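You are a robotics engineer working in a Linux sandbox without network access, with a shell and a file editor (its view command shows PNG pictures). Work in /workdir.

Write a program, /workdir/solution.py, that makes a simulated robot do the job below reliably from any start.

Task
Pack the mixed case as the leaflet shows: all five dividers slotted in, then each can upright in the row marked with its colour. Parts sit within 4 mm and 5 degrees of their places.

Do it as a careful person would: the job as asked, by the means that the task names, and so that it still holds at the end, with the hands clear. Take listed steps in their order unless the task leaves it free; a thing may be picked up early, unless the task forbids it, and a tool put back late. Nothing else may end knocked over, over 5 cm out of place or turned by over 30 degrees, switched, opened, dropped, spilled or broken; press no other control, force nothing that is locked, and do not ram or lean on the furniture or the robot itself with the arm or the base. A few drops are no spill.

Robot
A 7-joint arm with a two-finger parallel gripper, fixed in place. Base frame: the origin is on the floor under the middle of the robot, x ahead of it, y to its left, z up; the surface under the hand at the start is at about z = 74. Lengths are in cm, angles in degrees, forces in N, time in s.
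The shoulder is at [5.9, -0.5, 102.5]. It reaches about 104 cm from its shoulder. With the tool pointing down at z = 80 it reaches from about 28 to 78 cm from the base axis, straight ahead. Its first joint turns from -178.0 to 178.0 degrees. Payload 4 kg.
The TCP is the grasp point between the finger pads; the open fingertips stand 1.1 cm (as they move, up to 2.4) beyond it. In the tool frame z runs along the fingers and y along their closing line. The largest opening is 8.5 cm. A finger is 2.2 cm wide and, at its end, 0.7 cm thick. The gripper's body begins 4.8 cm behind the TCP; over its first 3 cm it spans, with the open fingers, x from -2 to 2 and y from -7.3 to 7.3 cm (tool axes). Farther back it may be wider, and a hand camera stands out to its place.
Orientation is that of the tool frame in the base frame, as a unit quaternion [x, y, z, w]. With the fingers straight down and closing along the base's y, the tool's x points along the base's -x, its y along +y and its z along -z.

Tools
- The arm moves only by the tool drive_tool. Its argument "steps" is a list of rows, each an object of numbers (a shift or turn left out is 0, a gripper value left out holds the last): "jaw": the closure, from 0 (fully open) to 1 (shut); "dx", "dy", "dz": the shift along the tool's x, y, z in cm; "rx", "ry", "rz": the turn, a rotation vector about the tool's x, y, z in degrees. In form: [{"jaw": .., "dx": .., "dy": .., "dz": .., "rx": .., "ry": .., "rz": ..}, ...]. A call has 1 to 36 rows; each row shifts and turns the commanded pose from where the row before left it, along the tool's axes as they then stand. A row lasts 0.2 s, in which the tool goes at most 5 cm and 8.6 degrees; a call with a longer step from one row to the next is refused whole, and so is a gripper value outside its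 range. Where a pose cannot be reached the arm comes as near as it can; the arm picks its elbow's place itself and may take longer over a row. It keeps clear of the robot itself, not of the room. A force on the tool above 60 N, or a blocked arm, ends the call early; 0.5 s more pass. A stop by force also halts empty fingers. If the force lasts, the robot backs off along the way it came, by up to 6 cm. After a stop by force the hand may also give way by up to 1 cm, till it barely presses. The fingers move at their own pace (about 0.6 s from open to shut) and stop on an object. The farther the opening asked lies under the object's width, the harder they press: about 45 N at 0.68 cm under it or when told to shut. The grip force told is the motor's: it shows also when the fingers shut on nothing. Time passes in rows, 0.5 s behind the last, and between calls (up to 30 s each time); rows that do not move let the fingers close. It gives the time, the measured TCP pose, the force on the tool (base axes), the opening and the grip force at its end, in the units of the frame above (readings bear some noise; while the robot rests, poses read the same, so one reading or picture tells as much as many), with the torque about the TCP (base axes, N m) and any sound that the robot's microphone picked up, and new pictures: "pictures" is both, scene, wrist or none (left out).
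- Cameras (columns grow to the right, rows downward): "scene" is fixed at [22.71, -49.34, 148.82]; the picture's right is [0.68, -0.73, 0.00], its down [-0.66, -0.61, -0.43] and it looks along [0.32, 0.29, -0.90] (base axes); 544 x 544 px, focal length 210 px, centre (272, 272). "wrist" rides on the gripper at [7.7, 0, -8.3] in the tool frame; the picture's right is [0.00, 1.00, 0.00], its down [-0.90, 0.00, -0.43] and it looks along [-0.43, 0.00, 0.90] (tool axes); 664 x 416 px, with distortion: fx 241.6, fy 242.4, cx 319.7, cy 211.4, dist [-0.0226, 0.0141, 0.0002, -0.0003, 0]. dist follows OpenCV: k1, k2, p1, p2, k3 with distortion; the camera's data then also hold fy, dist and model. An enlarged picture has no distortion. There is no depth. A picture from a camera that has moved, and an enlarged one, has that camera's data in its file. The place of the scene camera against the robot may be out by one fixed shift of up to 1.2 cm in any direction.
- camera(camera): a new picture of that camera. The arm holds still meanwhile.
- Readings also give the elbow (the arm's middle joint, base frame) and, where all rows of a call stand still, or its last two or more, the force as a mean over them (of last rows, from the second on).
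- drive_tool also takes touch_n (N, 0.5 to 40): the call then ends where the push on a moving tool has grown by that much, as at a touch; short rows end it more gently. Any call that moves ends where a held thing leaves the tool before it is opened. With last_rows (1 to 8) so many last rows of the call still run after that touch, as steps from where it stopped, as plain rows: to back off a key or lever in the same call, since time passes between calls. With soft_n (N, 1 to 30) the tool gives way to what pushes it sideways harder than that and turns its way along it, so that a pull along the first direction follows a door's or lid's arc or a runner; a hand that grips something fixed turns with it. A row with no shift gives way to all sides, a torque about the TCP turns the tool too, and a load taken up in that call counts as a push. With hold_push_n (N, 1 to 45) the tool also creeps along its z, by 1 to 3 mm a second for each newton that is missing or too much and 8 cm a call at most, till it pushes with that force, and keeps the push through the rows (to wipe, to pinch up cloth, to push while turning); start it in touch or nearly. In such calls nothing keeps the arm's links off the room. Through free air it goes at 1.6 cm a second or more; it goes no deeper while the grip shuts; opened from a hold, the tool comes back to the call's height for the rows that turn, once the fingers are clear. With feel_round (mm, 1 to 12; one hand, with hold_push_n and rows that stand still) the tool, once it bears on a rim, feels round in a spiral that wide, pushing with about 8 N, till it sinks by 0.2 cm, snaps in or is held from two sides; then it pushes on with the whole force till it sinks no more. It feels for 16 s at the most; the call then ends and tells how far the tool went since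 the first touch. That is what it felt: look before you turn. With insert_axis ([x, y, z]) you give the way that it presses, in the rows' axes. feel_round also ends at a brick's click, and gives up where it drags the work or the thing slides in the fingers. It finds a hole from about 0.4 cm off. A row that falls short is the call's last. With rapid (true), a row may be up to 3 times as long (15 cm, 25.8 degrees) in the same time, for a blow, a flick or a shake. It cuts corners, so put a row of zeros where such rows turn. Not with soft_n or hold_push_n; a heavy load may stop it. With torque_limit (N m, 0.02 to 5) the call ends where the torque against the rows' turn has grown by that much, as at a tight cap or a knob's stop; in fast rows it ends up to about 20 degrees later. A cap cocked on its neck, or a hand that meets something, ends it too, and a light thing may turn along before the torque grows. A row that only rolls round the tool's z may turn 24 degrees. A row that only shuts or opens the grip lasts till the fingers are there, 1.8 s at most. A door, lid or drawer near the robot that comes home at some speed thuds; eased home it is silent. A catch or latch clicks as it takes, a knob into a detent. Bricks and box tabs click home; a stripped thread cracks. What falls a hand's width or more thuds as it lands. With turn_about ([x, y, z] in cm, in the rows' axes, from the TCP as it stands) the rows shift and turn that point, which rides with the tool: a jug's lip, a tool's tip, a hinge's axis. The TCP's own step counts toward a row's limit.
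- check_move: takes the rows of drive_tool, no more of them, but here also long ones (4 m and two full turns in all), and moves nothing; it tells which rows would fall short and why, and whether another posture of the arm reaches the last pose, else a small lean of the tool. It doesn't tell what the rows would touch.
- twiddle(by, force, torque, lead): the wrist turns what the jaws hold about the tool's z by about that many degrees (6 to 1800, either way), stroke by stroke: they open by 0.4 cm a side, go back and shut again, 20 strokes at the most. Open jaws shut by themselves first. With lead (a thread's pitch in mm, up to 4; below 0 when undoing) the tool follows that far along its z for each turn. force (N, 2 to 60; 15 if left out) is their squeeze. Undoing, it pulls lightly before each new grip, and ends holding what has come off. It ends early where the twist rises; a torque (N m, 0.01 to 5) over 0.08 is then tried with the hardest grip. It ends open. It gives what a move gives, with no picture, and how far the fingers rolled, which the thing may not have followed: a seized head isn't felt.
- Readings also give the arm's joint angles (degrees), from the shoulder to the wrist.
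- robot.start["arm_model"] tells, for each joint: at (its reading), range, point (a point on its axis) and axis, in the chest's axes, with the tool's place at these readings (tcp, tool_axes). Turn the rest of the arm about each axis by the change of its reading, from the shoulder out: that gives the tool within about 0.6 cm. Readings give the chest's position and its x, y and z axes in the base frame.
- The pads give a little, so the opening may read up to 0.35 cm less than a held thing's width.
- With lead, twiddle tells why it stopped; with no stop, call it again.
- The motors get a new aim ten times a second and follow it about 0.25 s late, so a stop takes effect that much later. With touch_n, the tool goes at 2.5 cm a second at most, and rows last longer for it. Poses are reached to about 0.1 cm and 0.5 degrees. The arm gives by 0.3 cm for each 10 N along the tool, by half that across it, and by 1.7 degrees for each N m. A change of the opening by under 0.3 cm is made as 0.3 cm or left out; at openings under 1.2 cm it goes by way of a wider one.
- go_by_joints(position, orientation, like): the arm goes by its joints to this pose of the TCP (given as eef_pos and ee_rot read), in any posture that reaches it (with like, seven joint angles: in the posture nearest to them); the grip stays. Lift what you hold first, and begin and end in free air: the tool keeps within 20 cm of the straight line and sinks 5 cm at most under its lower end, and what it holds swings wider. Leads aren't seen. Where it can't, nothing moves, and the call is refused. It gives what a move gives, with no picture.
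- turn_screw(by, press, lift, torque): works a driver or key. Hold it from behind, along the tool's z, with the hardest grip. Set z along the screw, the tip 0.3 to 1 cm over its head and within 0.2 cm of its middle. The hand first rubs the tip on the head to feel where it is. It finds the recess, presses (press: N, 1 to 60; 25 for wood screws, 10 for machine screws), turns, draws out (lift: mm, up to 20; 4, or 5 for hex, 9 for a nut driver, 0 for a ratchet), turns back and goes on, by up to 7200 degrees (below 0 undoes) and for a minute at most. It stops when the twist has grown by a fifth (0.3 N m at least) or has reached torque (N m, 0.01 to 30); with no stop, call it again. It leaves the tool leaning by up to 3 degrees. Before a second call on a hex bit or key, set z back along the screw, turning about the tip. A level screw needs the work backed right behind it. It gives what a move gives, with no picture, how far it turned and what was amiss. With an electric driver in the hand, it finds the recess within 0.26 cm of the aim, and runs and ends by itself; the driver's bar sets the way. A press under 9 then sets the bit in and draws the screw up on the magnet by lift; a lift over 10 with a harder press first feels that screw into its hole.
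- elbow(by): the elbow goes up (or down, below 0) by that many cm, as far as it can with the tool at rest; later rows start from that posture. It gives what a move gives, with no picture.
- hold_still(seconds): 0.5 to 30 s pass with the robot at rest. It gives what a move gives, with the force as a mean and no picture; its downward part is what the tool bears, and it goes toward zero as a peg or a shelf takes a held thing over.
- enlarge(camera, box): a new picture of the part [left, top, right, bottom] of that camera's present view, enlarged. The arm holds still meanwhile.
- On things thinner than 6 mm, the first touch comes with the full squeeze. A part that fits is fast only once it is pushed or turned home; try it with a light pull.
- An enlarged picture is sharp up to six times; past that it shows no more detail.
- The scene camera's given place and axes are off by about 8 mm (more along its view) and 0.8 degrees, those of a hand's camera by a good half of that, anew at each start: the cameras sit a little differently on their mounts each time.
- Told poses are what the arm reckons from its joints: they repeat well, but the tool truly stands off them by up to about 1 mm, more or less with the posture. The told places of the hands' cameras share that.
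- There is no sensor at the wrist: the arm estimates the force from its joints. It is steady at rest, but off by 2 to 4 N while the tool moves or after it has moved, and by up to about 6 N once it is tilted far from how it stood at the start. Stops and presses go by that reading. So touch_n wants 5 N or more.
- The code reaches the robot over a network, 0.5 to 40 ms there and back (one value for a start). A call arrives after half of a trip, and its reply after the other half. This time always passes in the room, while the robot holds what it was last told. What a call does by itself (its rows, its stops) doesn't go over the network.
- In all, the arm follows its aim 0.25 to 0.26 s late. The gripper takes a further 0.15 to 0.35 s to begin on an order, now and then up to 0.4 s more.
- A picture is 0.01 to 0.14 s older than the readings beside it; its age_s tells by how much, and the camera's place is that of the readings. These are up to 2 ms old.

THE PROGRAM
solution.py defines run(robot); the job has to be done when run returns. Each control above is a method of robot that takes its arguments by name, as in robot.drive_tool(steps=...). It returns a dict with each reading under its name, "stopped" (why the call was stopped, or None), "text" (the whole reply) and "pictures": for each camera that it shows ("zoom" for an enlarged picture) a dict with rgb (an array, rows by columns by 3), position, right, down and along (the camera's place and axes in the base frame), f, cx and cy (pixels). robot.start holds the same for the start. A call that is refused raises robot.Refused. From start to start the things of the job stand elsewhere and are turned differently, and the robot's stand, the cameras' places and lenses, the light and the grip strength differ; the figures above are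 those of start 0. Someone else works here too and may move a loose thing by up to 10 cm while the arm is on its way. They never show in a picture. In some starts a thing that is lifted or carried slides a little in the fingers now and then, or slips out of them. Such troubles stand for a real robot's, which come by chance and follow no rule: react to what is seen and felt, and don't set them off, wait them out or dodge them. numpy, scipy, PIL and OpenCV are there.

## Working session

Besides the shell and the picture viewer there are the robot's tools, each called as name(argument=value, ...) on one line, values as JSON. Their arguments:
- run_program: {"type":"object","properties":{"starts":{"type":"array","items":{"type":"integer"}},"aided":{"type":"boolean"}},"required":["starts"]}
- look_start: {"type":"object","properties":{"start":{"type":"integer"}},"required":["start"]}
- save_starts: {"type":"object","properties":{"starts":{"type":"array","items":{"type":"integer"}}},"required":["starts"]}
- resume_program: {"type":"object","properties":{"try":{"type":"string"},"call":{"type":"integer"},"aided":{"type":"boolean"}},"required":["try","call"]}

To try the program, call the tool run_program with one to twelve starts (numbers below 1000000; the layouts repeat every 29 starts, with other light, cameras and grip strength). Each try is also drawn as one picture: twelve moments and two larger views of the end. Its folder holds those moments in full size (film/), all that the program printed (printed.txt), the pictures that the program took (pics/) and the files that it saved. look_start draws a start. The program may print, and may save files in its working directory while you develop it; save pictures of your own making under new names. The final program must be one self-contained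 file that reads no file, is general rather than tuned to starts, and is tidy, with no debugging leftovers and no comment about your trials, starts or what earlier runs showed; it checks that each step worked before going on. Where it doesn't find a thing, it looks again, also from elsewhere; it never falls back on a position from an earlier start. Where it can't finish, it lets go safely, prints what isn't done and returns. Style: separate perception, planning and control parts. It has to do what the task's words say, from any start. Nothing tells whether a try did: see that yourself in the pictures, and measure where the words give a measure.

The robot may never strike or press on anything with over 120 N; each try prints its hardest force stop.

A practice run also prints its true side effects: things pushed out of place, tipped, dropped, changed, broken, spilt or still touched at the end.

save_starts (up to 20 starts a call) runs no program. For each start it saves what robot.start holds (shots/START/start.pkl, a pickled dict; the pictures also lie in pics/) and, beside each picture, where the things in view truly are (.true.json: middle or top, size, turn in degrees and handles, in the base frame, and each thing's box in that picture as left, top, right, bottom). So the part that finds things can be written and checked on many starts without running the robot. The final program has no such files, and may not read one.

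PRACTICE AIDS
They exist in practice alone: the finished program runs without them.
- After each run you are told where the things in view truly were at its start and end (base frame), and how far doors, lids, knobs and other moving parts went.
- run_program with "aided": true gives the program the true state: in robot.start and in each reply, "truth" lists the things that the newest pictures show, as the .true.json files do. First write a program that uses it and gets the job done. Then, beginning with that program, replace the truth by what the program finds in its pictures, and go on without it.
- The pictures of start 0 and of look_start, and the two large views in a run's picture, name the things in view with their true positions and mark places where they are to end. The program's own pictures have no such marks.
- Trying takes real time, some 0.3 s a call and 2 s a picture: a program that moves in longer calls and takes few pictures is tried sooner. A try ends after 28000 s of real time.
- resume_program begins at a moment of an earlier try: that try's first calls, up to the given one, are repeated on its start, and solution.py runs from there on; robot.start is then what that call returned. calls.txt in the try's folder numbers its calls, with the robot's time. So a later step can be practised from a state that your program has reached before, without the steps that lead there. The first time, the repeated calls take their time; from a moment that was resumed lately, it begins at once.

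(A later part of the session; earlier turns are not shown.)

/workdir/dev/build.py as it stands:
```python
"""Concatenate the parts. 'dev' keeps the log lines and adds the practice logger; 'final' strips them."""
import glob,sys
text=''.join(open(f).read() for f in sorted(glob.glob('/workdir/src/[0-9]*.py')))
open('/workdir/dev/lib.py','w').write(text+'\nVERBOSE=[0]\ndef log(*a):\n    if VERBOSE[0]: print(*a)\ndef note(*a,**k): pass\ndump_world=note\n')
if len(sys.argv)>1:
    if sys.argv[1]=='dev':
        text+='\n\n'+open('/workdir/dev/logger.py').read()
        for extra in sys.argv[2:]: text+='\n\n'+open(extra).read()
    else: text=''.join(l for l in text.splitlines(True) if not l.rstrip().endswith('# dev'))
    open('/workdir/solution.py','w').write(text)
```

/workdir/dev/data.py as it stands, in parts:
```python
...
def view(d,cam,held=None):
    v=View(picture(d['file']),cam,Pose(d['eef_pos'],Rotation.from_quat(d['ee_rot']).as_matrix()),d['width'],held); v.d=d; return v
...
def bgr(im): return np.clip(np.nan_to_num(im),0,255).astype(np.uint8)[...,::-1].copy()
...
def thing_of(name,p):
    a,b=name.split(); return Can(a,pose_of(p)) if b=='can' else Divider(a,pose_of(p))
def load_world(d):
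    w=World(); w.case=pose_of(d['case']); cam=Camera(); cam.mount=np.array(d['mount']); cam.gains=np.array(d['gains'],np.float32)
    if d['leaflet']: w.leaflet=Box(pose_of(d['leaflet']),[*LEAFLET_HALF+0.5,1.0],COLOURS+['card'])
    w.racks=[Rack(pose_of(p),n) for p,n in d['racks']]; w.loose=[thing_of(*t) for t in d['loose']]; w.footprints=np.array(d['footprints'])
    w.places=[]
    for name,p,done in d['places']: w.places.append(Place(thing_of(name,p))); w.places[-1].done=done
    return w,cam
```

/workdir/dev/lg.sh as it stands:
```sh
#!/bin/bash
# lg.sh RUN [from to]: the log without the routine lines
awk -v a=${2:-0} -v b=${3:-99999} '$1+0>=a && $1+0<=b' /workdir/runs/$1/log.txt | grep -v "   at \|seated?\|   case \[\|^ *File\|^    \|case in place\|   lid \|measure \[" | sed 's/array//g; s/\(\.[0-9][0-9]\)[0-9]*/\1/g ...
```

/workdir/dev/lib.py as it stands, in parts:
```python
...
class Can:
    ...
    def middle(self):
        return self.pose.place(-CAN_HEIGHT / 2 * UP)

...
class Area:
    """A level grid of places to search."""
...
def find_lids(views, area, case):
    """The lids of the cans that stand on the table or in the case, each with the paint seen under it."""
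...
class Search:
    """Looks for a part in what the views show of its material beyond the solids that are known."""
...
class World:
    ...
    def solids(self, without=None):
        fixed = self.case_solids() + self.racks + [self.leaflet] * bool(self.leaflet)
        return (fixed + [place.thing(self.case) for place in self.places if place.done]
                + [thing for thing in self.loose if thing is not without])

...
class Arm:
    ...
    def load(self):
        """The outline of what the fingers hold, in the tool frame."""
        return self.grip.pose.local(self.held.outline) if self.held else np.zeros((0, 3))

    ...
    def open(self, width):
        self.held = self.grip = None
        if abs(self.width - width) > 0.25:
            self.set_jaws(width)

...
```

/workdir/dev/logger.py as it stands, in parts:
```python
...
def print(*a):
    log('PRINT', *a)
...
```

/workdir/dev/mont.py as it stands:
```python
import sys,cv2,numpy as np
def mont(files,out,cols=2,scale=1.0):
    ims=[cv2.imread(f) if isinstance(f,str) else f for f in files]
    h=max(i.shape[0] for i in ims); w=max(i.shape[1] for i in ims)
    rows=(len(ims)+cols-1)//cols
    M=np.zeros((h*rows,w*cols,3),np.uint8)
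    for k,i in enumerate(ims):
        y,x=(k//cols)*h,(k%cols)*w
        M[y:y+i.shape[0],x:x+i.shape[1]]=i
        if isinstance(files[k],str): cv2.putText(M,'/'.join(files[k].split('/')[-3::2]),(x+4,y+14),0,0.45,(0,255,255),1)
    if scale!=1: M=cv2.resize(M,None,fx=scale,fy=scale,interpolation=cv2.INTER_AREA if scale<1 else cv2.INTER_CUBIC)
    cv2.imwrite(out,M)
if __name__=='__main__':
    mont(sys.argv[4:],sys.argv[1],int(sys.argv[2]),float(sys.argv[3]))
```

View /tmp/m.png

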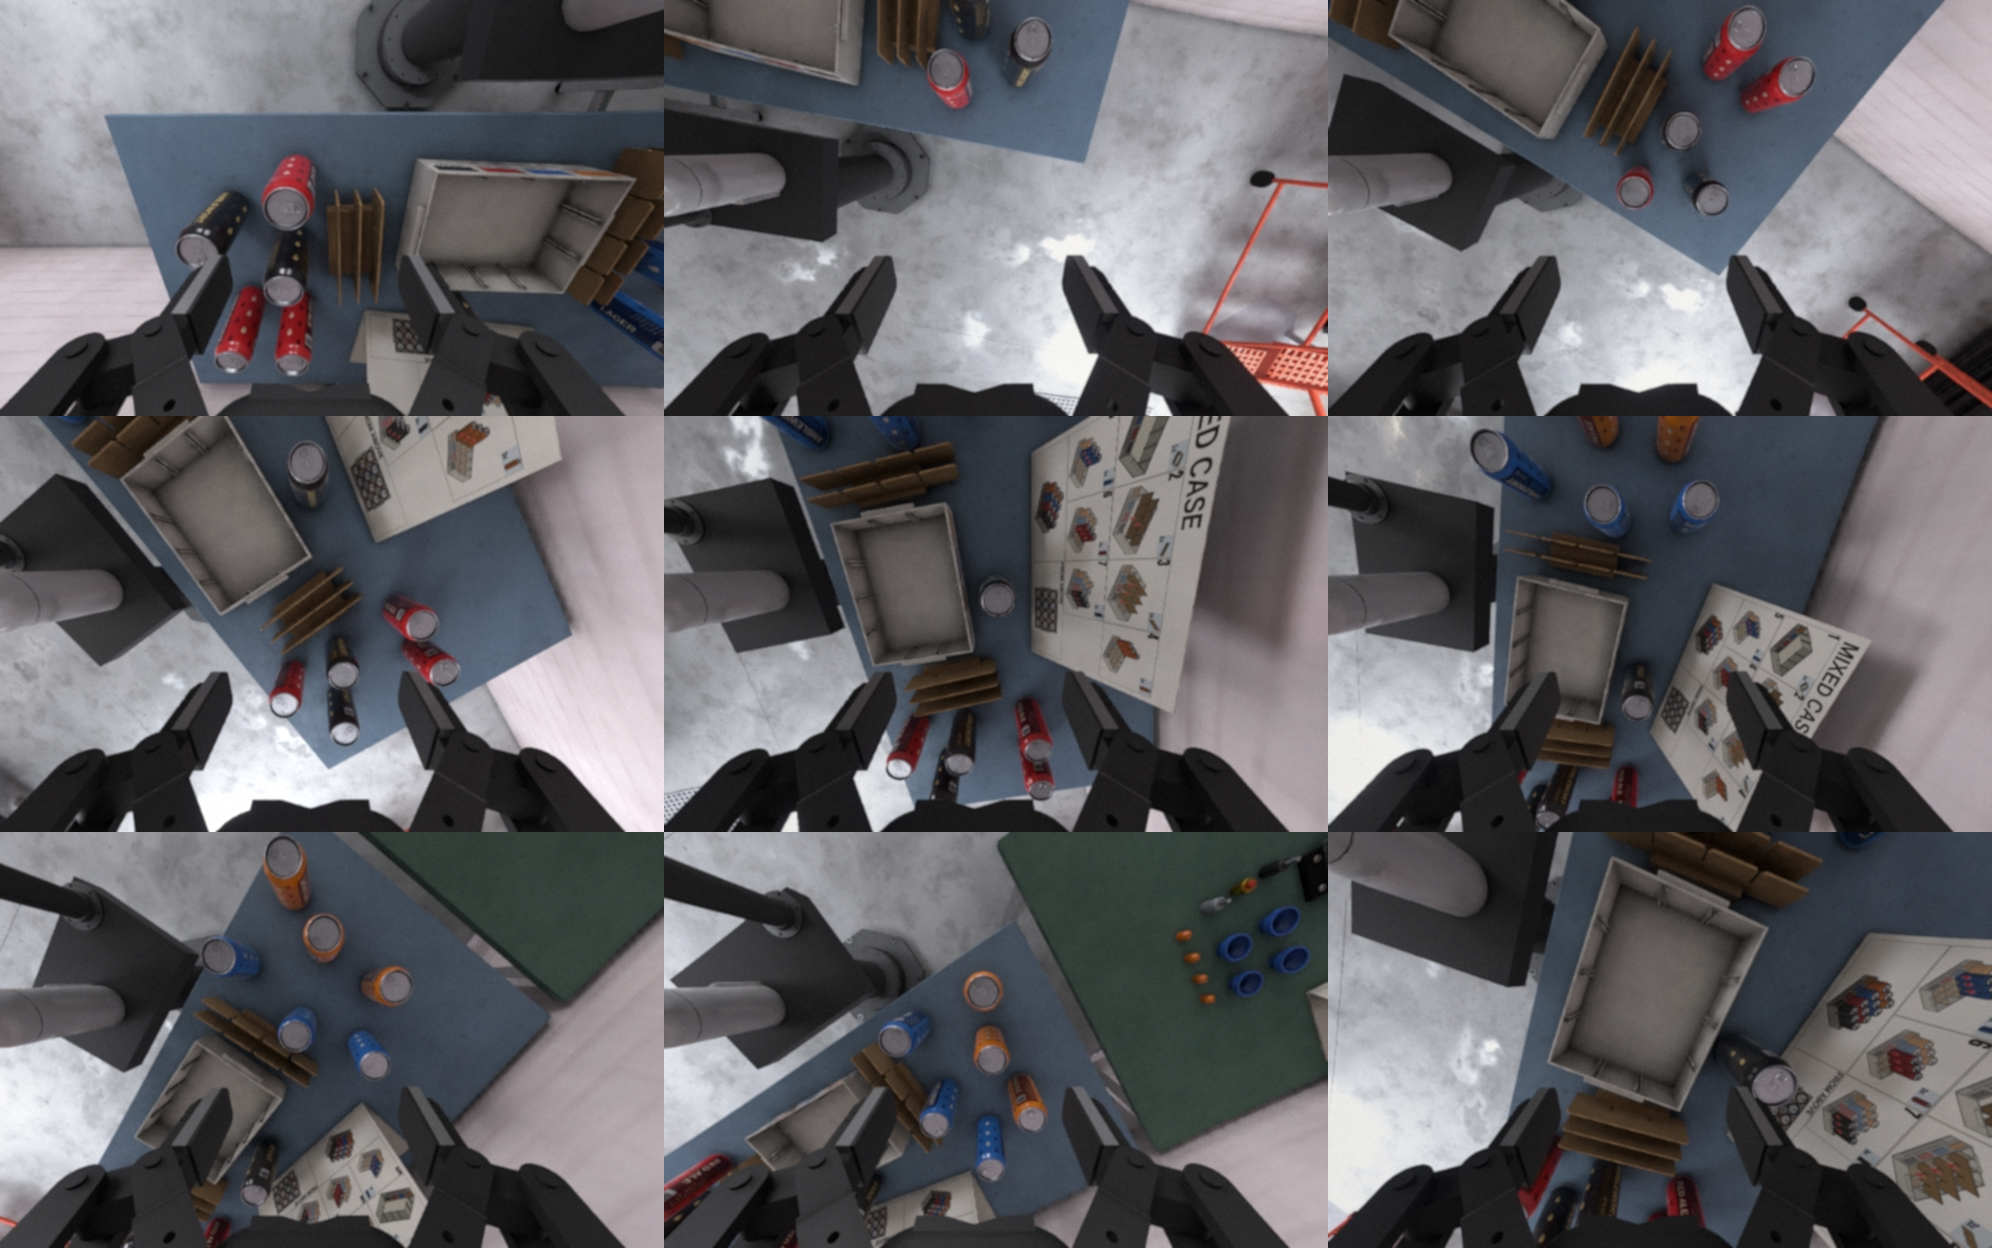

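```bash
cd /workdir/dev; cat t32.py; cat > t41.py <<'E'
from data import *
import lib
run=sys.argv[1]; D=load(run)
k=int(sys.argv[2])
S=[d for d in D if d.get('note')=='survey']; d=S[k]; w,cam=load_world(d)
for t in w.loose: print(t.name,t.middle.round(1))
P=[p for p in D if 'file' in p and p['n']<=d['n'] and p['n']>(S[k-1]['n'] if k else 0)][:12]
T={}
for p in P:
    for t in p.get('truth') or []: T[tuple(t['centre'])]=t
for t in T.values(): print(t['name'],t['centre'])
V=[view(p,cam) for p in P]
lib.STAT=[]
L=find_lids(V,Area((18, -88), (98, 72), 0.2),w.case)
for s in lib.STAT: print(s)
E
python3 t41.py 021_start48 0
```

```text
"""find_lids on the recorded surveys: numbers of true and false peaks."""
from data import *
import lib
out=[]
for run in sorted(sum([glob.glob('/workdir/runs/'+a) for a in sys.argv[1:]],[])):
    D=load(run); idx=[i for i,d in enumerate(D) if d.get('note')=='survey']
    for i in idx[:3]:
        w,cam=load_world(D[i]); E=[]
        for e in D[:i][::-1]:
            if e.get('note') in ('pick','survey'): break
            if 'file' in e and 'survey' in e['by'] and 'find_missing' not in e['by']: E.append(e)
        E=E[::-1]; V=[view(e,cam) for e in E]; lib.STAT=[]
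        find_lids(V, Area((18, -88), (98, 72), 0.2), w.case)
        T=[t for e in E for t in e['truth'] if t['name'].endswith(' can') and t['tilt']<3]
        known=[t.pose.p for t in w.loose if isinstance(t,Can) and t.standing]+[p.thing(w.case).pose.p for p in w.places[5:] if p.done]
        for lid,s,c,p in lib.STAT:
            true=any(gap(lid,np.array(t['centre']))<1 for t in T) or any(gap(lid,k)<1 for k in known)
            out.append((true,s,c,p)); 
            if (true and (c<0.6 or s<0.4)) or (not true and (c>0.3 or s>0.4)): print(run[14:],D[i]['n'],true,lid.round(1),'%.2f %.2f %.2f'%(s,c,p),flush=True)
A=np.array(out,float)
for t in (1,0): print(t,(A[:,0]==t).sum(),*[np.percentile(A[A[:,0]==t,k],[0,2,10,50,90,100]).round(2) for k in (1,2,3)],sep='\n  ')
orange can [54.4 39.8 81.9]
red can [ 59.1 -52.3  81.9]
blue can [28.3 27.2 81.9]
blue can [60.1 27.1 81.9]
orange can [40.2 39.5 81.9]
red can [ 30.6 -41.1  81.9]
black can [ 36.8 -53.1  81.9]
black can [ 57.3 -10.2  81.9]
red can [ 59.8 -41.9  81.9]
blue can [45.5 23.2 81.9]
black can [ 43.4 -42.3  81.9]
short divider [ 43.7 -30.4  78.3]
short divider [ 43.7 -33.8  78.3]
long divider [40.5 16.8 78.3]
long divider [40.5 13.4 78.3]
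short divider [ 43.6 -27.   78.3]
can case [40.0, -6.2, 77.9]
long divider [40.5, 16.9, 78.3]
long divider [40.5, 13.5, 78.3]
short divider [43.7, -26.9, 78.3]
short divider [43.8, -30.3, 78.3]
short divider [44.0, -33.7, 78.3]
pale ale can [29.5, 44.7, 81.8]
pale ale can [40.2, 39.6, 81.8]
pale ale can [54.5, 39.9, 81.8]
lager can [28.3, 27.3, 81.8]
lager can [45.6, 23.5, 81.8]
lager can [60.2, 27.1, 81.8]
red ale can [30.7, -41.0, 81.8]
red ale can [59.1, -52.2, 81.8]
red ale can [59.9, -41.8, 81.8]
stout can [36.9, -53.0, 81.8]
(array([54.45, 39.8 , 89.7 ]), np.float64(0.6677553711326072), np.float64(0.33034151439942544), np.float64(0.8320127124982293))
(array([ 59.07, -52.27,  89.7 ]), np.float64(0.6505441069602966), np.float64(0.5895615105910952), np.float64(0.9996491538153754))
(array([28.3 , 27.23, 89.7 ]), np.float64(0.6378077413166952), np.float64(0.6492636562642867), np.float64(0.989666753375649))
(array([29.32, 44.6 , 89.7 ]), np.float64(0.6375512480735779), np.float64(0.25624903175097846), np.float64(0.0003384981407887406))
(array([60.1 , 27.05, 89.7 ]), np.float64(0.6293101716161135), np.float64(0.6322469038163137), np.float64(0.9119684234060134))
(array([40.17, 39.53, 89.7 ]), np.float64(0.6272431664439525), np.float64(0.524521630318703), np.float64(0.6495942142595437))
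(array([ 30.65, -41.1 ,  89.7 ]), np.float64(0.614970211526315), np.float64(0.37128216464515973), np.float64(0.8998164566001668))
(array([ 36.82, -53.07,  89.7 ]), np.float64(0.5990990390179002), np.float64(0.6458930718905704), np.float64(0.8701883733500941))
(array([ 57.35, -10.25,  89.7 ]), np.float64(0.5985692947857233), np.float64(0.8737443120033968), np.float64(0.9055453410291594))
(array([ 59.82, -41.9 ,  89.7 ]), np.float64(0.5639428284248438), np.float64(0.5144553614299762), np.float64(0.9835250995777272))
(array([45.47, 23.15, 89.7 ]), np.float64(0.5534483439316208), np.float64(0.7539215771311489), np.float64(0.8589366070762633))
(array([ 43.37, -42.3 ,  89.7 ]), np.float64(0.4984710866859871), np.float64(0.47735298887341393), np.float64(0.7720530203437839))
(array([92.12,  7.58, 89.7 ]), np.float64(0.3459906280040741), np.float64(0.11521516336063124), np.float64(0.0))
(array([88.57, -0.65, 89.7 ]), np.float64(0.3395310640335083), np.float64(0.2400926409354319), np.float64(0.0))
```

```bash
cd /workdir; for r in runs/021_start*; do echo $r $(grep "  measure" $r/log.txt | awk '{print $NF}' | sort -n | head -6) "|" $(grep "  lid " $r/log.txt | awk '{print $NF}' | sort -n | head -6) "|" $(grep -c "no longer" $r/log.txt); done; cd dev; time python3 t32.py '02[01]_*' 2>&1 | tail -70
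```

```text
runs/021_start30 | | 1
runs/021_start31 0.13 0.9 0.93 0.95 0.95 0.95 | 0.97 0.98 | 2
runs/021_start35 | | 0
runs/021_start37 | | 0
runs/021_start38 | | 0
runs/021_start39 0.93 0.94 0.95 0.95 0.96 0.96 | 0.97 0.98 0.98 0.99 0.99 | 0
runs/021_start40 | | 0
runs/021_start41 0.95 0.97 0.97 0.97 0.97 0.99 | 0.95 0.97 0.98 0.99 0.99 | 0
runs/021_start45 0.85 0.93 0.93 0.94 0.97 0.98 | 0.84 0.94 0.95 0.95 0.98 | 0
runs/021_start48 0.87 0.92 0.96 0.97 0.97 0.98 | 0.84 0.88 0.9 0.91 0.93 | 0
020_start36 458 False [88.6 10.1 89.7] 0.39 0.45 0.26
020_start42 26 True [ 33.8 -35.9  89.7] 0.66 0.56 0.98
020_start43 257 False [89.9 -8.6 89.7] 0.37 0.32 0.02
020_start43 257 False [82.3 -4.3 89.7] 0.28 0.34 0.19
020_start43 328 False [82.5 -4.2 89.7] 0.29 0.35 0.23
020_start46 372 False [83.8  7.3 89.7] 0.30 0.42 0.14
020_start47 26 False [94.9 18.4 89.7] 0.40 0.38 0.17
021_start30 26 True [34.1 40.7 89.7] 0.72 0.58 0.76
021_start30 26 True [58.3 43.6 89.7] 0.72 0.57 0.97
021_start30 26 True [ 32.2 -45.   89.7] 0.64 0.48 0.89
021_start30 26 False [89.2 11.4 89.7] 0.39 0.42 0.17
021_start30 65 True [34.1 40.7 89.7] 0.72 0.57 0.78
021_start30 65 True [ 32.3 -45.   89.7] 0.63 0.50 0.91
021_start30 65 False [89.2 11.5 89.7] 0.37 0.41 0.19
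021_start30 136 True [34.1 40.7 89.7] 0.73 0.54 0.76
021_start30 136 True [ 32.2 -45.1  89.7] 0.64 0.46 0.87
021_start30 136 False [89.2 11.5 89.7] 0.39 0.42 0.19
021_start35 26 True [36.6 40.6 89.7] 0.66 0.55 0.77
021_start35 26 False [90.7 25.  89.7] 0.34 0.43 0.01
021_start35 26 False [72.8 -4.2 89.7] 0.30 0.32 0.21
021_start37 26 False [92.7 10.9 89.7] 0.41 0.41 0.08
021_start37 105 False [92.9 10.9 89.7] 0.42 0.42 0.09
021_start37 147 False [92.8 10.8 89.7] 0.41 0.41 0.10
021_start39 26 False [88.7  9.1 89.7] 0.40 0.34 0.03
021_start39 26 False [80.8 12.3 89.7] 0.29 0.34 0.06
021_start39 252 False [88.7  9.1 89.7] 0.41 0.32 0.04
021_start39 425 False [89.1  9.2 89.7] 0.40 0.28 0.01
021_start39 425 False [80.9 12.2 89.7] 0.28 0.33 0.08
021_start40 26 False [90.3 16.6 89.7] 0.39 0.35 0.11
021_start40 64 False [90.8 16.5 89.7] 0.38 0.34 0.05
021_start40 135 False [90.2 16.2 89.7] 0.39 0.37 0.13
021_start41 26 False [91.7 21.4 89.7] 0.37 0.36 0.11
021_start41 185 False [91.3 20.5 89.7] 0.37 0.35 0.21
021_start41 227 False [91.2 20.5 89.7] 0.37 0.37 0.23
021_start45 26 True [57.1 31.2 89.7] 0.65 0.56 0.90
021_start45 26 False [91.7 -1.  89.7] 0.34 0.31 0.03
021_start45 256 True [57.  31.2 89.7] 0.67 0.59 0.89
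021_start45 256 False [92.  -1.2 89.7] 0.33 0.31 0.00
021_start45 358 True [57.1 31.2 89.7] 0.67 0.57 0.90
021_start48 42 True [54.4 39.8 89.7] 0.67 0.33 0.83
021_start48 42 True [ 59.1 -52.3  89.7] 0.65 0.59 1.00
021_start48 42 True [29.3 44.6 89.7] 0.64 0.26 0.00
021_start48 42 True [40.2 39.5 89.7] 0.63 0.52 0.65
021_start48 42 True [ 30.6 -41.1  89.7] 0.61 0.37 0.90
021_start48 42 True [ 59.8 -41.9  89.7] 0.56 0.51 0.98
021_start48 42 True [ 43.4 -42.3  89.7] 0.50 0.48 0.77
021_start48 216 True [40.1 39.6 89.7] 0.66 0.53 0.71
021_start48 216 True [54.4 39.8 89.7] 0.65 0.32 0.84
021_start48 216 True [29.3 44.6 89.7] 0.64 0.20 0.00
021_start48 216 True [ 59.  -52.3  89.7] 0.63 0.60 1.00
021_start48 216 True [ 30.6 -41.1  89.7] 0.59 0.41 0.88
021_start48 216 True [ 59.8 -41.9  89.7] 0.56 0.48 0.99
021_start48 216 True [ 43.3 -42.3  89.7] 0.52 0.52 0.74
021_start48 322 True [54.4 39.8 89.7] 0.66 0.32 0.86
021_start48 322 True [40.1 39.6 89.7] 0.66 0.48 0.72
021_start48 322 True [29.4 44.5 89.7] 0.64 0.21 0.00
021_start48 322 True [ 59.  -52.3  89.7] 0.62 0.59 1.00
021_start48 322 True [ 59.8 -41.9  89.7] 0.61 0.50 1.00
021_start48 322 True [ 30.6 -41.2  89.7] 0.59 0.38 0.86
021_start48 322 True [ 43.3 -42.3  89.7] 0.53 0.51 0.74
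1
  565
  [0.5  0.56 0.6  0.69 0.77 0.83]
  [0.2  0.42 0.63 0.85 0.96 1.  ]
  [0.   0.48 0.77 0.94 0.99 1.  ]
0
  82
  [0.28 0.28 0.29 0.33 0.4  0.46]
  [0.12 0.13 0.19 0.29 0.41 0.45]
  [0.   0.   0.   0.05 0.21 0.39]
real	1m59.420s
user	1m57.624s
sys	0m2.098s
```

```bash
cd /workdir/dev; cat > t42.py <<'E'
from data import *
run=sys.argv[1]; D=load(run); n=int(sys.argv[2]); name=sys.argv[3]+' '+sys.argv[4]
i=[i for i,d in enumerate(D) if d.get('note') in('survey','examine') and d['n']>=n][0]; d=D[i]; w,cam=load_world(d)
P=[p for p in D if 'file' in p and int(sys.argv[5])<=p['n']<=n]
V=[view(p,cam) for p in P]
part=thing_of(name,dict(p=[0,0,0],R=np.eye(3)))
S=Search(V,part,w.solids())
sel=[int(a) for a in sys.argv[6:]] or range(len(V))
out=[]
for k in sel:
    v=V[k]; im=S.images[k]
    g=np.dstack([np.clip(-im*2,0,1)*120,np.clip(im*2,0,1)*255,np.clip(im*2,0,1)*255]).astype(np.uint8)
    out+=[bgr(v.unmasked*cam.gains),g]
print(len(V),[ (t['name'],t['centre'],t['tilt']) for t in P[-1]['truth'] if t['tilt']>3])
mont(out,'/tmp/m.png',4,0.75)
E
rm -f /tmp/m.png; python3 t42.py 021_start39 186 black can 160 0 1 2 3 7 9
```

```text
12 []
```

View /tmp/m.png

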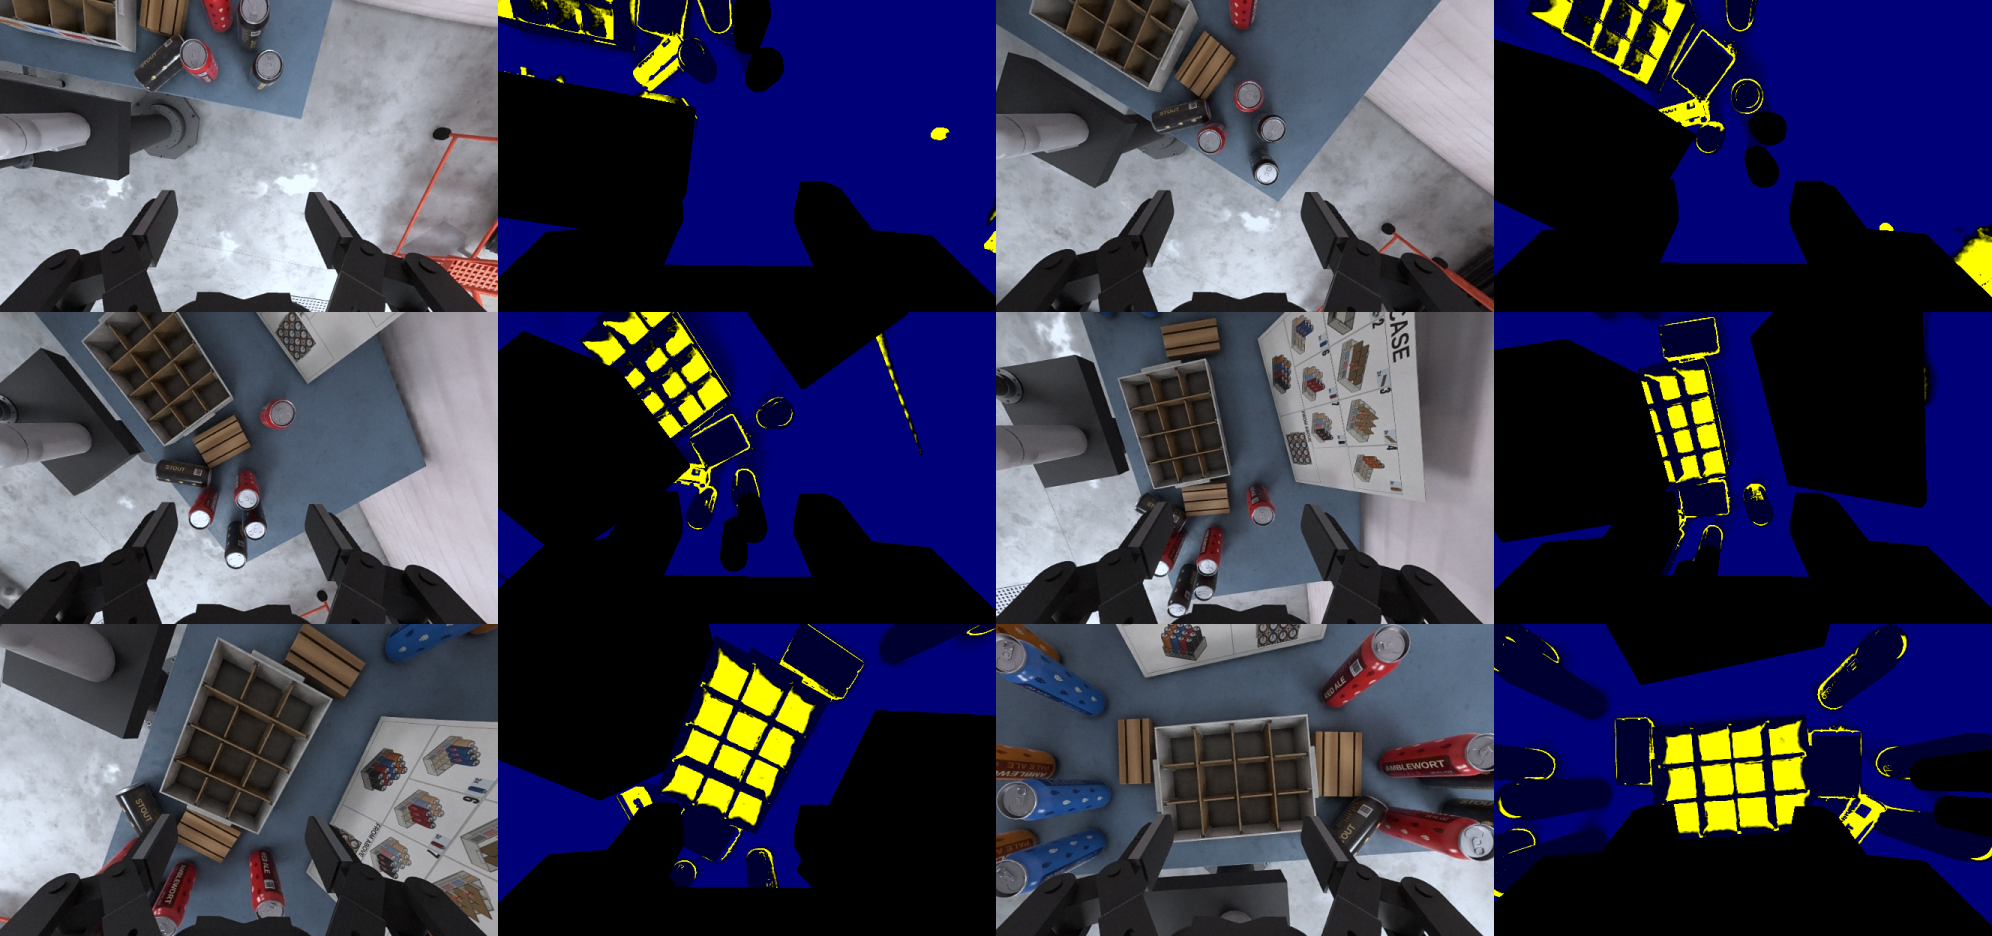

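```bash
cd /workdir; cat dev/t34.py; W=170 dev/lg.sh 021_start31 | grep -v "FILL\|SEAT\|  grip\| grip 0\| grip 6\| ends\| search\| examine" | head -60
```

```text
"""Things that turn up at a new place although the hand was never there."""
import sys,glob,json,numpy as np
for run in sorted(sum([glob.glob(f'/workdir/runs/{a}*') for a in sys.argv[1:]],[])):
    try: D=json.load(open(run+'/data.json'))
    except Exception: continue
    seen=[]; rel=[]; out=[]; nsur=0
    for d in D:
        if d.get('note')=='survey': nsur+=1
        if 'by' in d and ('release' in d['by'] or 'check_hold' in d['by']): rel.append(np.array(d['eef_pos']))
        for t in d.get('truth') or []:
            c=np.array(t['centre'])
            if t['foot_top_z'][0]>75 or ('by' in d and 'check_case' in d['by']): continue
            same=[s for s in seen if s[0]==t['name'] and np.linalg.norm(s[1]-c)<0.8]
            if same: same[0][1][:]=c; continue
            first=sum(s[0]==t['name'] for s in seen)<(1 if 'case' in t['name'] else 2 if 'long' in t['name'] else 3) and t['foot_top_z'][0]!=74.4
            seen.append((t['name'],c))
            if not first and t['foot_top_z'][0]!=74.4 and not any(np.linalg.norm((r-c)[:2])<3 for r in rel): out.append((d['n'],t['name'],t['centre'],t['tilt']))
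    print(run[14:],*out[:5])
 0 MODE can
 26 survey [ 47.5 -12.01] 89.04 [-0.65 -0.21 0.42 -0.14 -0.55 -0.21] [ 86.88 -14.22 86.86] [0, 0, 0, 0, 0] strays [] missing []
 30 pick long divider [57.33 9.71 78.3 ] grip [0. 0. 2.94] 0.3 2.0 False 0.0 tool (([ 0., -0., 0.]), 5.00) -> [ 51.1 -12.07 77.9 ] [0. 0. 1.] (([ 0., -0., 0.]), 89.04)
 55 pick long divider [57.11 13.15 78.3 ] grip [-4. 0. 2.94] 0.3 2.0 False 1.2 tool (([ 0., -0., 0.]), 5.34) -> [ 43.99 -11.91 77.9 ] [0. 0. 1.] (([ 0., -0., 0.]), 89.09)
 79 pick short divider [ 45.3 -33.27 78.3 ] grip [0. 0. 2.94] 0.3 2.0 False 0.0 tool (([ 0., -0., 0.]), -1.44) -> [ 47.64 -12.06 77.9 ] [0. 0. 1.] (([ 0., -0., 0.]), -0.6
103 pick short divider [ 45.25 -36.64 78.3 ] grip [0. 0. 2.94] 0.3 2.0 False 0.0 tool (([ 0., -0., 0.]), -1.44) -> [ 47.59 -19.22 77.9 ] [0. 0. 1.] (([ 0., -0., 0.]), -0.
127 pick short divider [ 45.1 -40.05 78.3 ] grip [7.83 0. 2.85] 0.3 2.0 False 2.76 tool (([ 0.38, 15. , -0. ]), -1.45) -> [47.77 -4.81 77.9 ] [0. 0. 1.] (([ 0.17, 15. , -
149 labels ['black', 'red', 'blue', 'orange'] 1
149 pick black can [ 59.2 -52.55 89.7 ] grip [-0. -0. -3.1] 6.6 8.5 False 0.6 tool (([-8.49, -8.49, 0. ]), -45.00) -> [ 40.34 -22.73 90.1 ] [0. 0. 1.] (([ 8.38, -8.59, 0.
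155 DROP black can row 13 of 19 [43.28, -29.25, 100.2]
156 PRINT Looking again: the black can slipped out of the fingers.
250 survey [ 47.8 -11.2] 88.53 [-0.65 -0.21 0.42 -0.14 -0.55 -0.21] [ 86.88 -14.22 86.86] [1, 1, 1, 1, 1, 0, 0, 0, 0, 0, 0, 0, 0, 0, 0, 0, 0] strays [] missing ['black ca
250 pick black can [ 49.1 -60.95 89.7 ] grip [-0. -0. -3.1] 6.6 8.5 False 0.6 tool (([-8.49, -8.49, 0. ]), -45.00) -> [ 40.33 -21.81 90.1 ] [0. 0. 1.] (([ 8.26, -8.7 , 0.
256 DROP black can row 7 of 24 [58.97, -41.94, 92.27]
257 PRINT Looking again: the black can slipped out of the fingers.
298 untwist [102.4, -30.9, 130.8, 83.2, -2.0, 89.2, -62.5]
351 survey [ 47.81 -11.2 ] 88.55 [-0.65 -0.21 0.42 -0.14 -0.55 -0.21] [ 86.88 -14.22 86.86] [1, 1, 1, 1, 1, 0, 0, 0, 0, 0, 0, 0, 0, 0, 0, 0, 0] strays [] missing ['black 
351 pick black can [ 38.62 -63.02 89.7 ] grip [-0. -0. -3.1] 6.6 8.5 False 0.6 tool (([-10.39, 6. , 0. ]), 60.0) -> [ 40.34 -21.81 90.1 ] [0. 0. 1.] (([-8.27, 8.7 , 0. ])
357 DROP black can row 14 of 27 [39.75, -38.55, 100.01]
358 PRINT Looking again: the black can slipped out of the fingers.
391 untwist [99.9, -34.7, 126.0, 79.3, 2.1, 91.7, -64.5]
415 untwist [3.4, -66.8, -23.3, 131.9, 1.7, 78.0, 136.4]
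420 untwist [100.0, -35.1, 125.6, 78.7, 2.4, 92.4, -65.3]
469 untwist [56.9, -37.8, 94.3, 124.3, 5.1, 26.1, 104.8]
494 untwist [59.9, -26.7, 107.9, 124.0, -26.5, 30.3, 136.6]
508 survey [ 47.8 -11.2] 88.54 [-0.65 -0.21 0.42 -0.14 -0.55 -0.21] [ 86.88 -14.22 86.86] [1, 1, 1, 1, 1, 0, 0, 0, 0, 0, 0, 0, 0, 0, 0, 0, 0] strays [] missing ['black ca
508 pick black can [ 58.9 -46.22 89.7 ] grip [-0. -0. -3.1] 6.6 8.5 False 0.6 tool (([ 3.11, -11.59, 0. ]), 14.99) -> [ 40.33 -21.81 90.1 ] [0. 0. 1.] (([ 8.27, -8.7 , 0.
515 alarm 0.0
515 PRINT Looking again: the black can slipped out of the fingers.
542 survey [ 47.81 -11.19] 88.54 [-0.65 -0.21 0.42 -0.14 -0.55 -0.21] [ 86.88 -14.22 86.86] [1, 1, 1, 1, 1, 0, 0, 0, 0, 0, 0, 0, 0, 0, 0, 0, 0] strays [] missing ['black 
542 pick black can [ 59. -46.37 89.7 ] grip [-0. -0. -3.1] 6.6 8.5 False 0.6 tool (([ -3.11, -11.59, 0. ]), -15.0) -> [ 40.33 -21.8 90.1 ] [0. 0. 1.] (([ 8.27, -8.7 , 0. 
548 DROP black can row 1 of 16 [56.76, -38.93, 94.38]
549 PRINT Looking again: the black can slipped out of the fingers.
576 survey [ 47.8 -11.21] 88.54 [-0.65 -0.21 0.42 -0.14 -0.55 -0.21] [ 86.88 -14.22 86.86] [1, 1, 1, 1, 1, 0, 0, 0, 0, 0, 0, 0, 0, 0, 0, 0, 0] strays [] missing ['black c
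576 pick red can [ 70.15 -24.32 89.7 ] grip [-0. -0. -3.1] 6.6 8.5 False 0.0 tool (([ 0., -0., 0.]), -3.55e-15) -> [ 40.51 -14.63 90.1 ] [0. 0. 1.] (([ 0., -0., 0.]), 43.
582 DROP red can row 11 of 24 [44.16, -32.93, 94.78]
583 PRINT Looking again: the red can slipped out of the fingers.
618 survey [45.89 -9.64] 82.43 [-0.65 -0.21 0.42 -0.14 -0.55 -0.21] [ 86.88 -14.22 86.86] [1, 1, 1, 1, 1, 0, 0, 0, 0, 0, 0, 0, 0, 0, 0, 0, 0] strays [('red can', ([ 38.74
618 RIGHT red can [ 38.74 -28.27 77.46]
618 pick red can [ 49.27 -47.62 89.7 ] grip [-0. -0. -3.1] 6.6 8.5 False 0.0 tool (([ 0., -0., 0.]), 0.0) -> [ 38.28 -12.26 90.1 ] [0. 0. 1.] (([ 0., -0., 0.]), 37.42)
635 RIGHT red can [ 38.74 -28.27 77.46]
643 RIGHT red can [ 38.78 -26.87 77.26]
643 pick red can [ 39.1 -49.15 89.7 ] grip [-0. -0. -3.1] 6.6 8.5 False 0.0 tool (([ 0., -0., 0.]), 29.99) -> [ 45.25 -13.11 90.1 ] [0. 0. 1.] (([ 0., -0., 0.]), 37.05)
651 PRINT Looking again: the case is no longer where it was.
699 survey [41.63 -3.67] 88.05 [-0.65 -0.21 0.42 -0.14 -0.55 -0.21] [ 86.88 -14.22 86.86] [1, 1, 1, 1, 1, 0, 0, 0, 1, 0, 0, 0, 0, 0, 0, 0, 0] strays [('red can', ([ 38.93
699 RIGHT red can [ 38.93 -24.89 77.28]
699 pick red can [ 31.12 -24.13 77.2 ] grip [-0.43 0. -5.25] 6.6 8.5 False 1.57 tool (([ 11.03, -32.07, 0. ]), -9.65) -> [ 59.14 -23.82 89.7 ] [0. 0. 1.] (([ 51.96, -30. 
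709 RIGHT red can [ 55.74 -74.05 77.25]
709 pick red can [ 59.14 -23.82 89.7 ] grip [-0. -0. -3.1] 6.6 8.5 False 0.0 tool (([ 0., -0., 0.]), 44.99) -> [41.51 -7.27 90.1 ] [0. 0. 1.] (([ 0., -0., 0.]), 43.05)
712 PRINT Looking again: the red can is not where it was seen.
746 survey [41.63 -3.66] 88.04 [-0.65 -0.21 0.42 -0.14 -0.55 -0.21] [ 86.88 -14.22 86.86] [1, 1, 1, 1, 1, 0, 0, 0, 1, 0, 0, 0, 0, 0, 0, 0, 0] strays [('red can', ([ 55.89
746 RIGHT red can [ 55.89 -73.88 77.32]
746 pick red can [ 63.17 -70.94 77.3 ] grip [ 0.25 -0.43 -7.85] 6.6 8.5 False 1.1 tool (([-33.44, -13.36, 0. ]), 22.00) -> [ 45.99 -55.32 77.3 ] [ 0.5 -0.87 0. ] (([ 0., 
756 RIGHT red can [ 38.14 -55.32 77.3 ]
765 pick red can [ 46.06 -55.78 77.21] grip [-0.31 -0.31 -9.95] 6.6 8.5 False 0.47 tool (([-1.17, 30.1 , 0. ]), -0.52) -> [ 38.14 -55.32 89.7 ] [0. 0. 1.] (([ -0., -60., 
775 pick red can [ 38.14 -55.32 89.7 ] grip [-0. -0. -3.1] 6.6 8.5 False 0.0 tool (([ 0., -0., 0.]), 45.00) -> [41.51 -7.26 90.1 ] [0. 0. 1.] (([ 0., -0., 0.]), 43.04)
794 pick red can [ 61.4 -26.7 89.7] grip [-0. -0. -3.1] 6.6 8.5 False 0.0 tool (([ 0., -0., 0.]), -135.00) -> [48.76 -7.61 90.1 ] [0. 0. 1.] (([ 0., -0., 0.]), -137.07)
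802 PRINT Looking again: the case is no longer where it was.
834 survey [39.87 -2.76] 84.83 [-0.65 -0.21 0.42 -0.14 -0.55 -0.21] [ 86.88 -14.22 86.86] [1, 1, 1, 1, 1, 0, 0, 0, 1, 1, 0, 0, 0, 0, 0, 0, 0] strays [] missing ['black ca
834 pick red can [ 62.7 -25.25 89.7 ] grip [-0. -0. -3.1] 6.6 8.5 False 0.0 tool (([ 0., -0., 0.]), -135.00) -> [46.72 -7. 90.1 ] [0. 0. 1.] (([ 0., -0., 0.]), -140.16)
```

```bash
cd /workdir/dev; python3 - <<'E'
import json,numpy as np
D=json.load(open('/workdir/runs/021_start31/data.json'))
last=None
for d in D:
    for t in d.get('truth') or []:
        if t['name']=='can case':
            c=t['centre'][:2]+[t['yaw']]
            if last is None or np.abs(np.array(c)-last).max()>0.5: print(d['n'],d['t'],c,d['by'][-60:] if isinstance(d['by'],str) else d['by'][-4:]); last=np.array(c)
    if d.get('stopped'): print('   stop',d['n'],d['stopped'][:80],d['eef_pos'])
E
```

```text
0 0.0 [47.4, -12.0, -91.0] ['run', '<module>', '_run_code', '_run_module_as_main']
   stop 43 stopped in row 15: the force on the tool changed by as much as was asked; the co [51.13, -12.01, 80.76]
   stop 67 stopped in row 15: the force on the tool changed by as much as was asked; the co [43.92, -15.94, 80.85]
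73 159.5 [47.5, -12.0, -90.0] ['confirm', 'pack', 'fill', 'step']
   stop 91 stopped in row 15: the force on the tool changed by as much as was asked; the co [47.69, -12.0, 80.85]
97 212.9 [47.6, -12.0, -91.0] ['confirm', 'pack', 'fill', 'step']
   stop 115 stopped in row 15: the force on the tool changed by as much as was asked; the co [47.57, -19.19, 80.93]
121 268.1 [47.6, -12.0, -90.0] ['confirm', 'pack', 'fill', 'step']
   stop 139 stopped in row 15: the force on the tool changed by as much as was asked; the co [55.45, -4.84, 80.71]
145 325.6 [47.6, -12.0, -91.0] ['confirm', 'pack', 'fill', 'step']
161 360.3 [47.7, -11.1, -91.0] ['survey', 'work', 'run', 'run']
   stop 514 stopped in row 5: the held thing left the tool; the commanded pose is now the me [59.1, -46.13, 92.24]
588 1188.9 [45.8, -9.6, -98.0] ['survey', 'work', 'run', 'run']
   stop 629 stopped in row 29: the force on the tool changed by as much as was asked; the co [38.36, -12.12, 86.96]
651 1307.1 [41.5, -3.6, -92.0] ['fill', 'step', 'work', 'run']
   stop 653 stopped in row 14: the force on the tool changed by as much as was asked; the co [39.26, -49.08, 86.61]
   stop 706 stopped in row 4: the force on the tool changed by as much as was asked; the com [58.95, -24.6, 89.5]
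   stop 751 stopped in row 5: the arm was blocked; the commanded pose is now the measured on [55.28, -72.97, 77.78]
   stop 753 stopped in row 14: the force on the tool changed by as much as was asked; the co [38.17, -55.41, 77.78]
   stop 772 stopped in row 14: the force on the tool changed by as much as was asked; the co [37.72, -55.37, 79.92]
   stop 788 stopped in row 28: the force on the tool changed by as much as was asked; the co [41.46, -7.31, 86.98]
802 1607.9 [39.8, -2.7, -95.0] ['fill', 'step', 'work', 'run']
   stop 804 stopped in row 12: the force on the tool changed by as much as was asked; the co [61.53, -26.86, 87.61]
   stop 840 stopped in row 5: the held thing left the tool; the commanded pose is now the me [62.76, -25.38, 92.09]
   stop 877 stopped in row 14: the force on the tool changed by as much as was asked; the co [46.74, -7.01, 94.12]
   stop 880 stopped in row 14: the force on the tool changed by as much as was asked; the co [62.89, -25.35, 86.79]
   stop 920 stopped in row 14: the force on the tool changed by as much as was asked; the co [46.7, -6.98, 94.18]
   stop 923 stopped in row 14: the force on the tool changed by as much as was asked; the co [63.54, -27.22, 86.87]
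   stop 962 stopped in row 13: the force on the tool changed by as much as was asked; the co [46.79, -7.02, 94.3]
   stop 965 stopped in row 14: the force on the tool changed by as much as was asked; the co [64.18, -28.93, 86.97]
```

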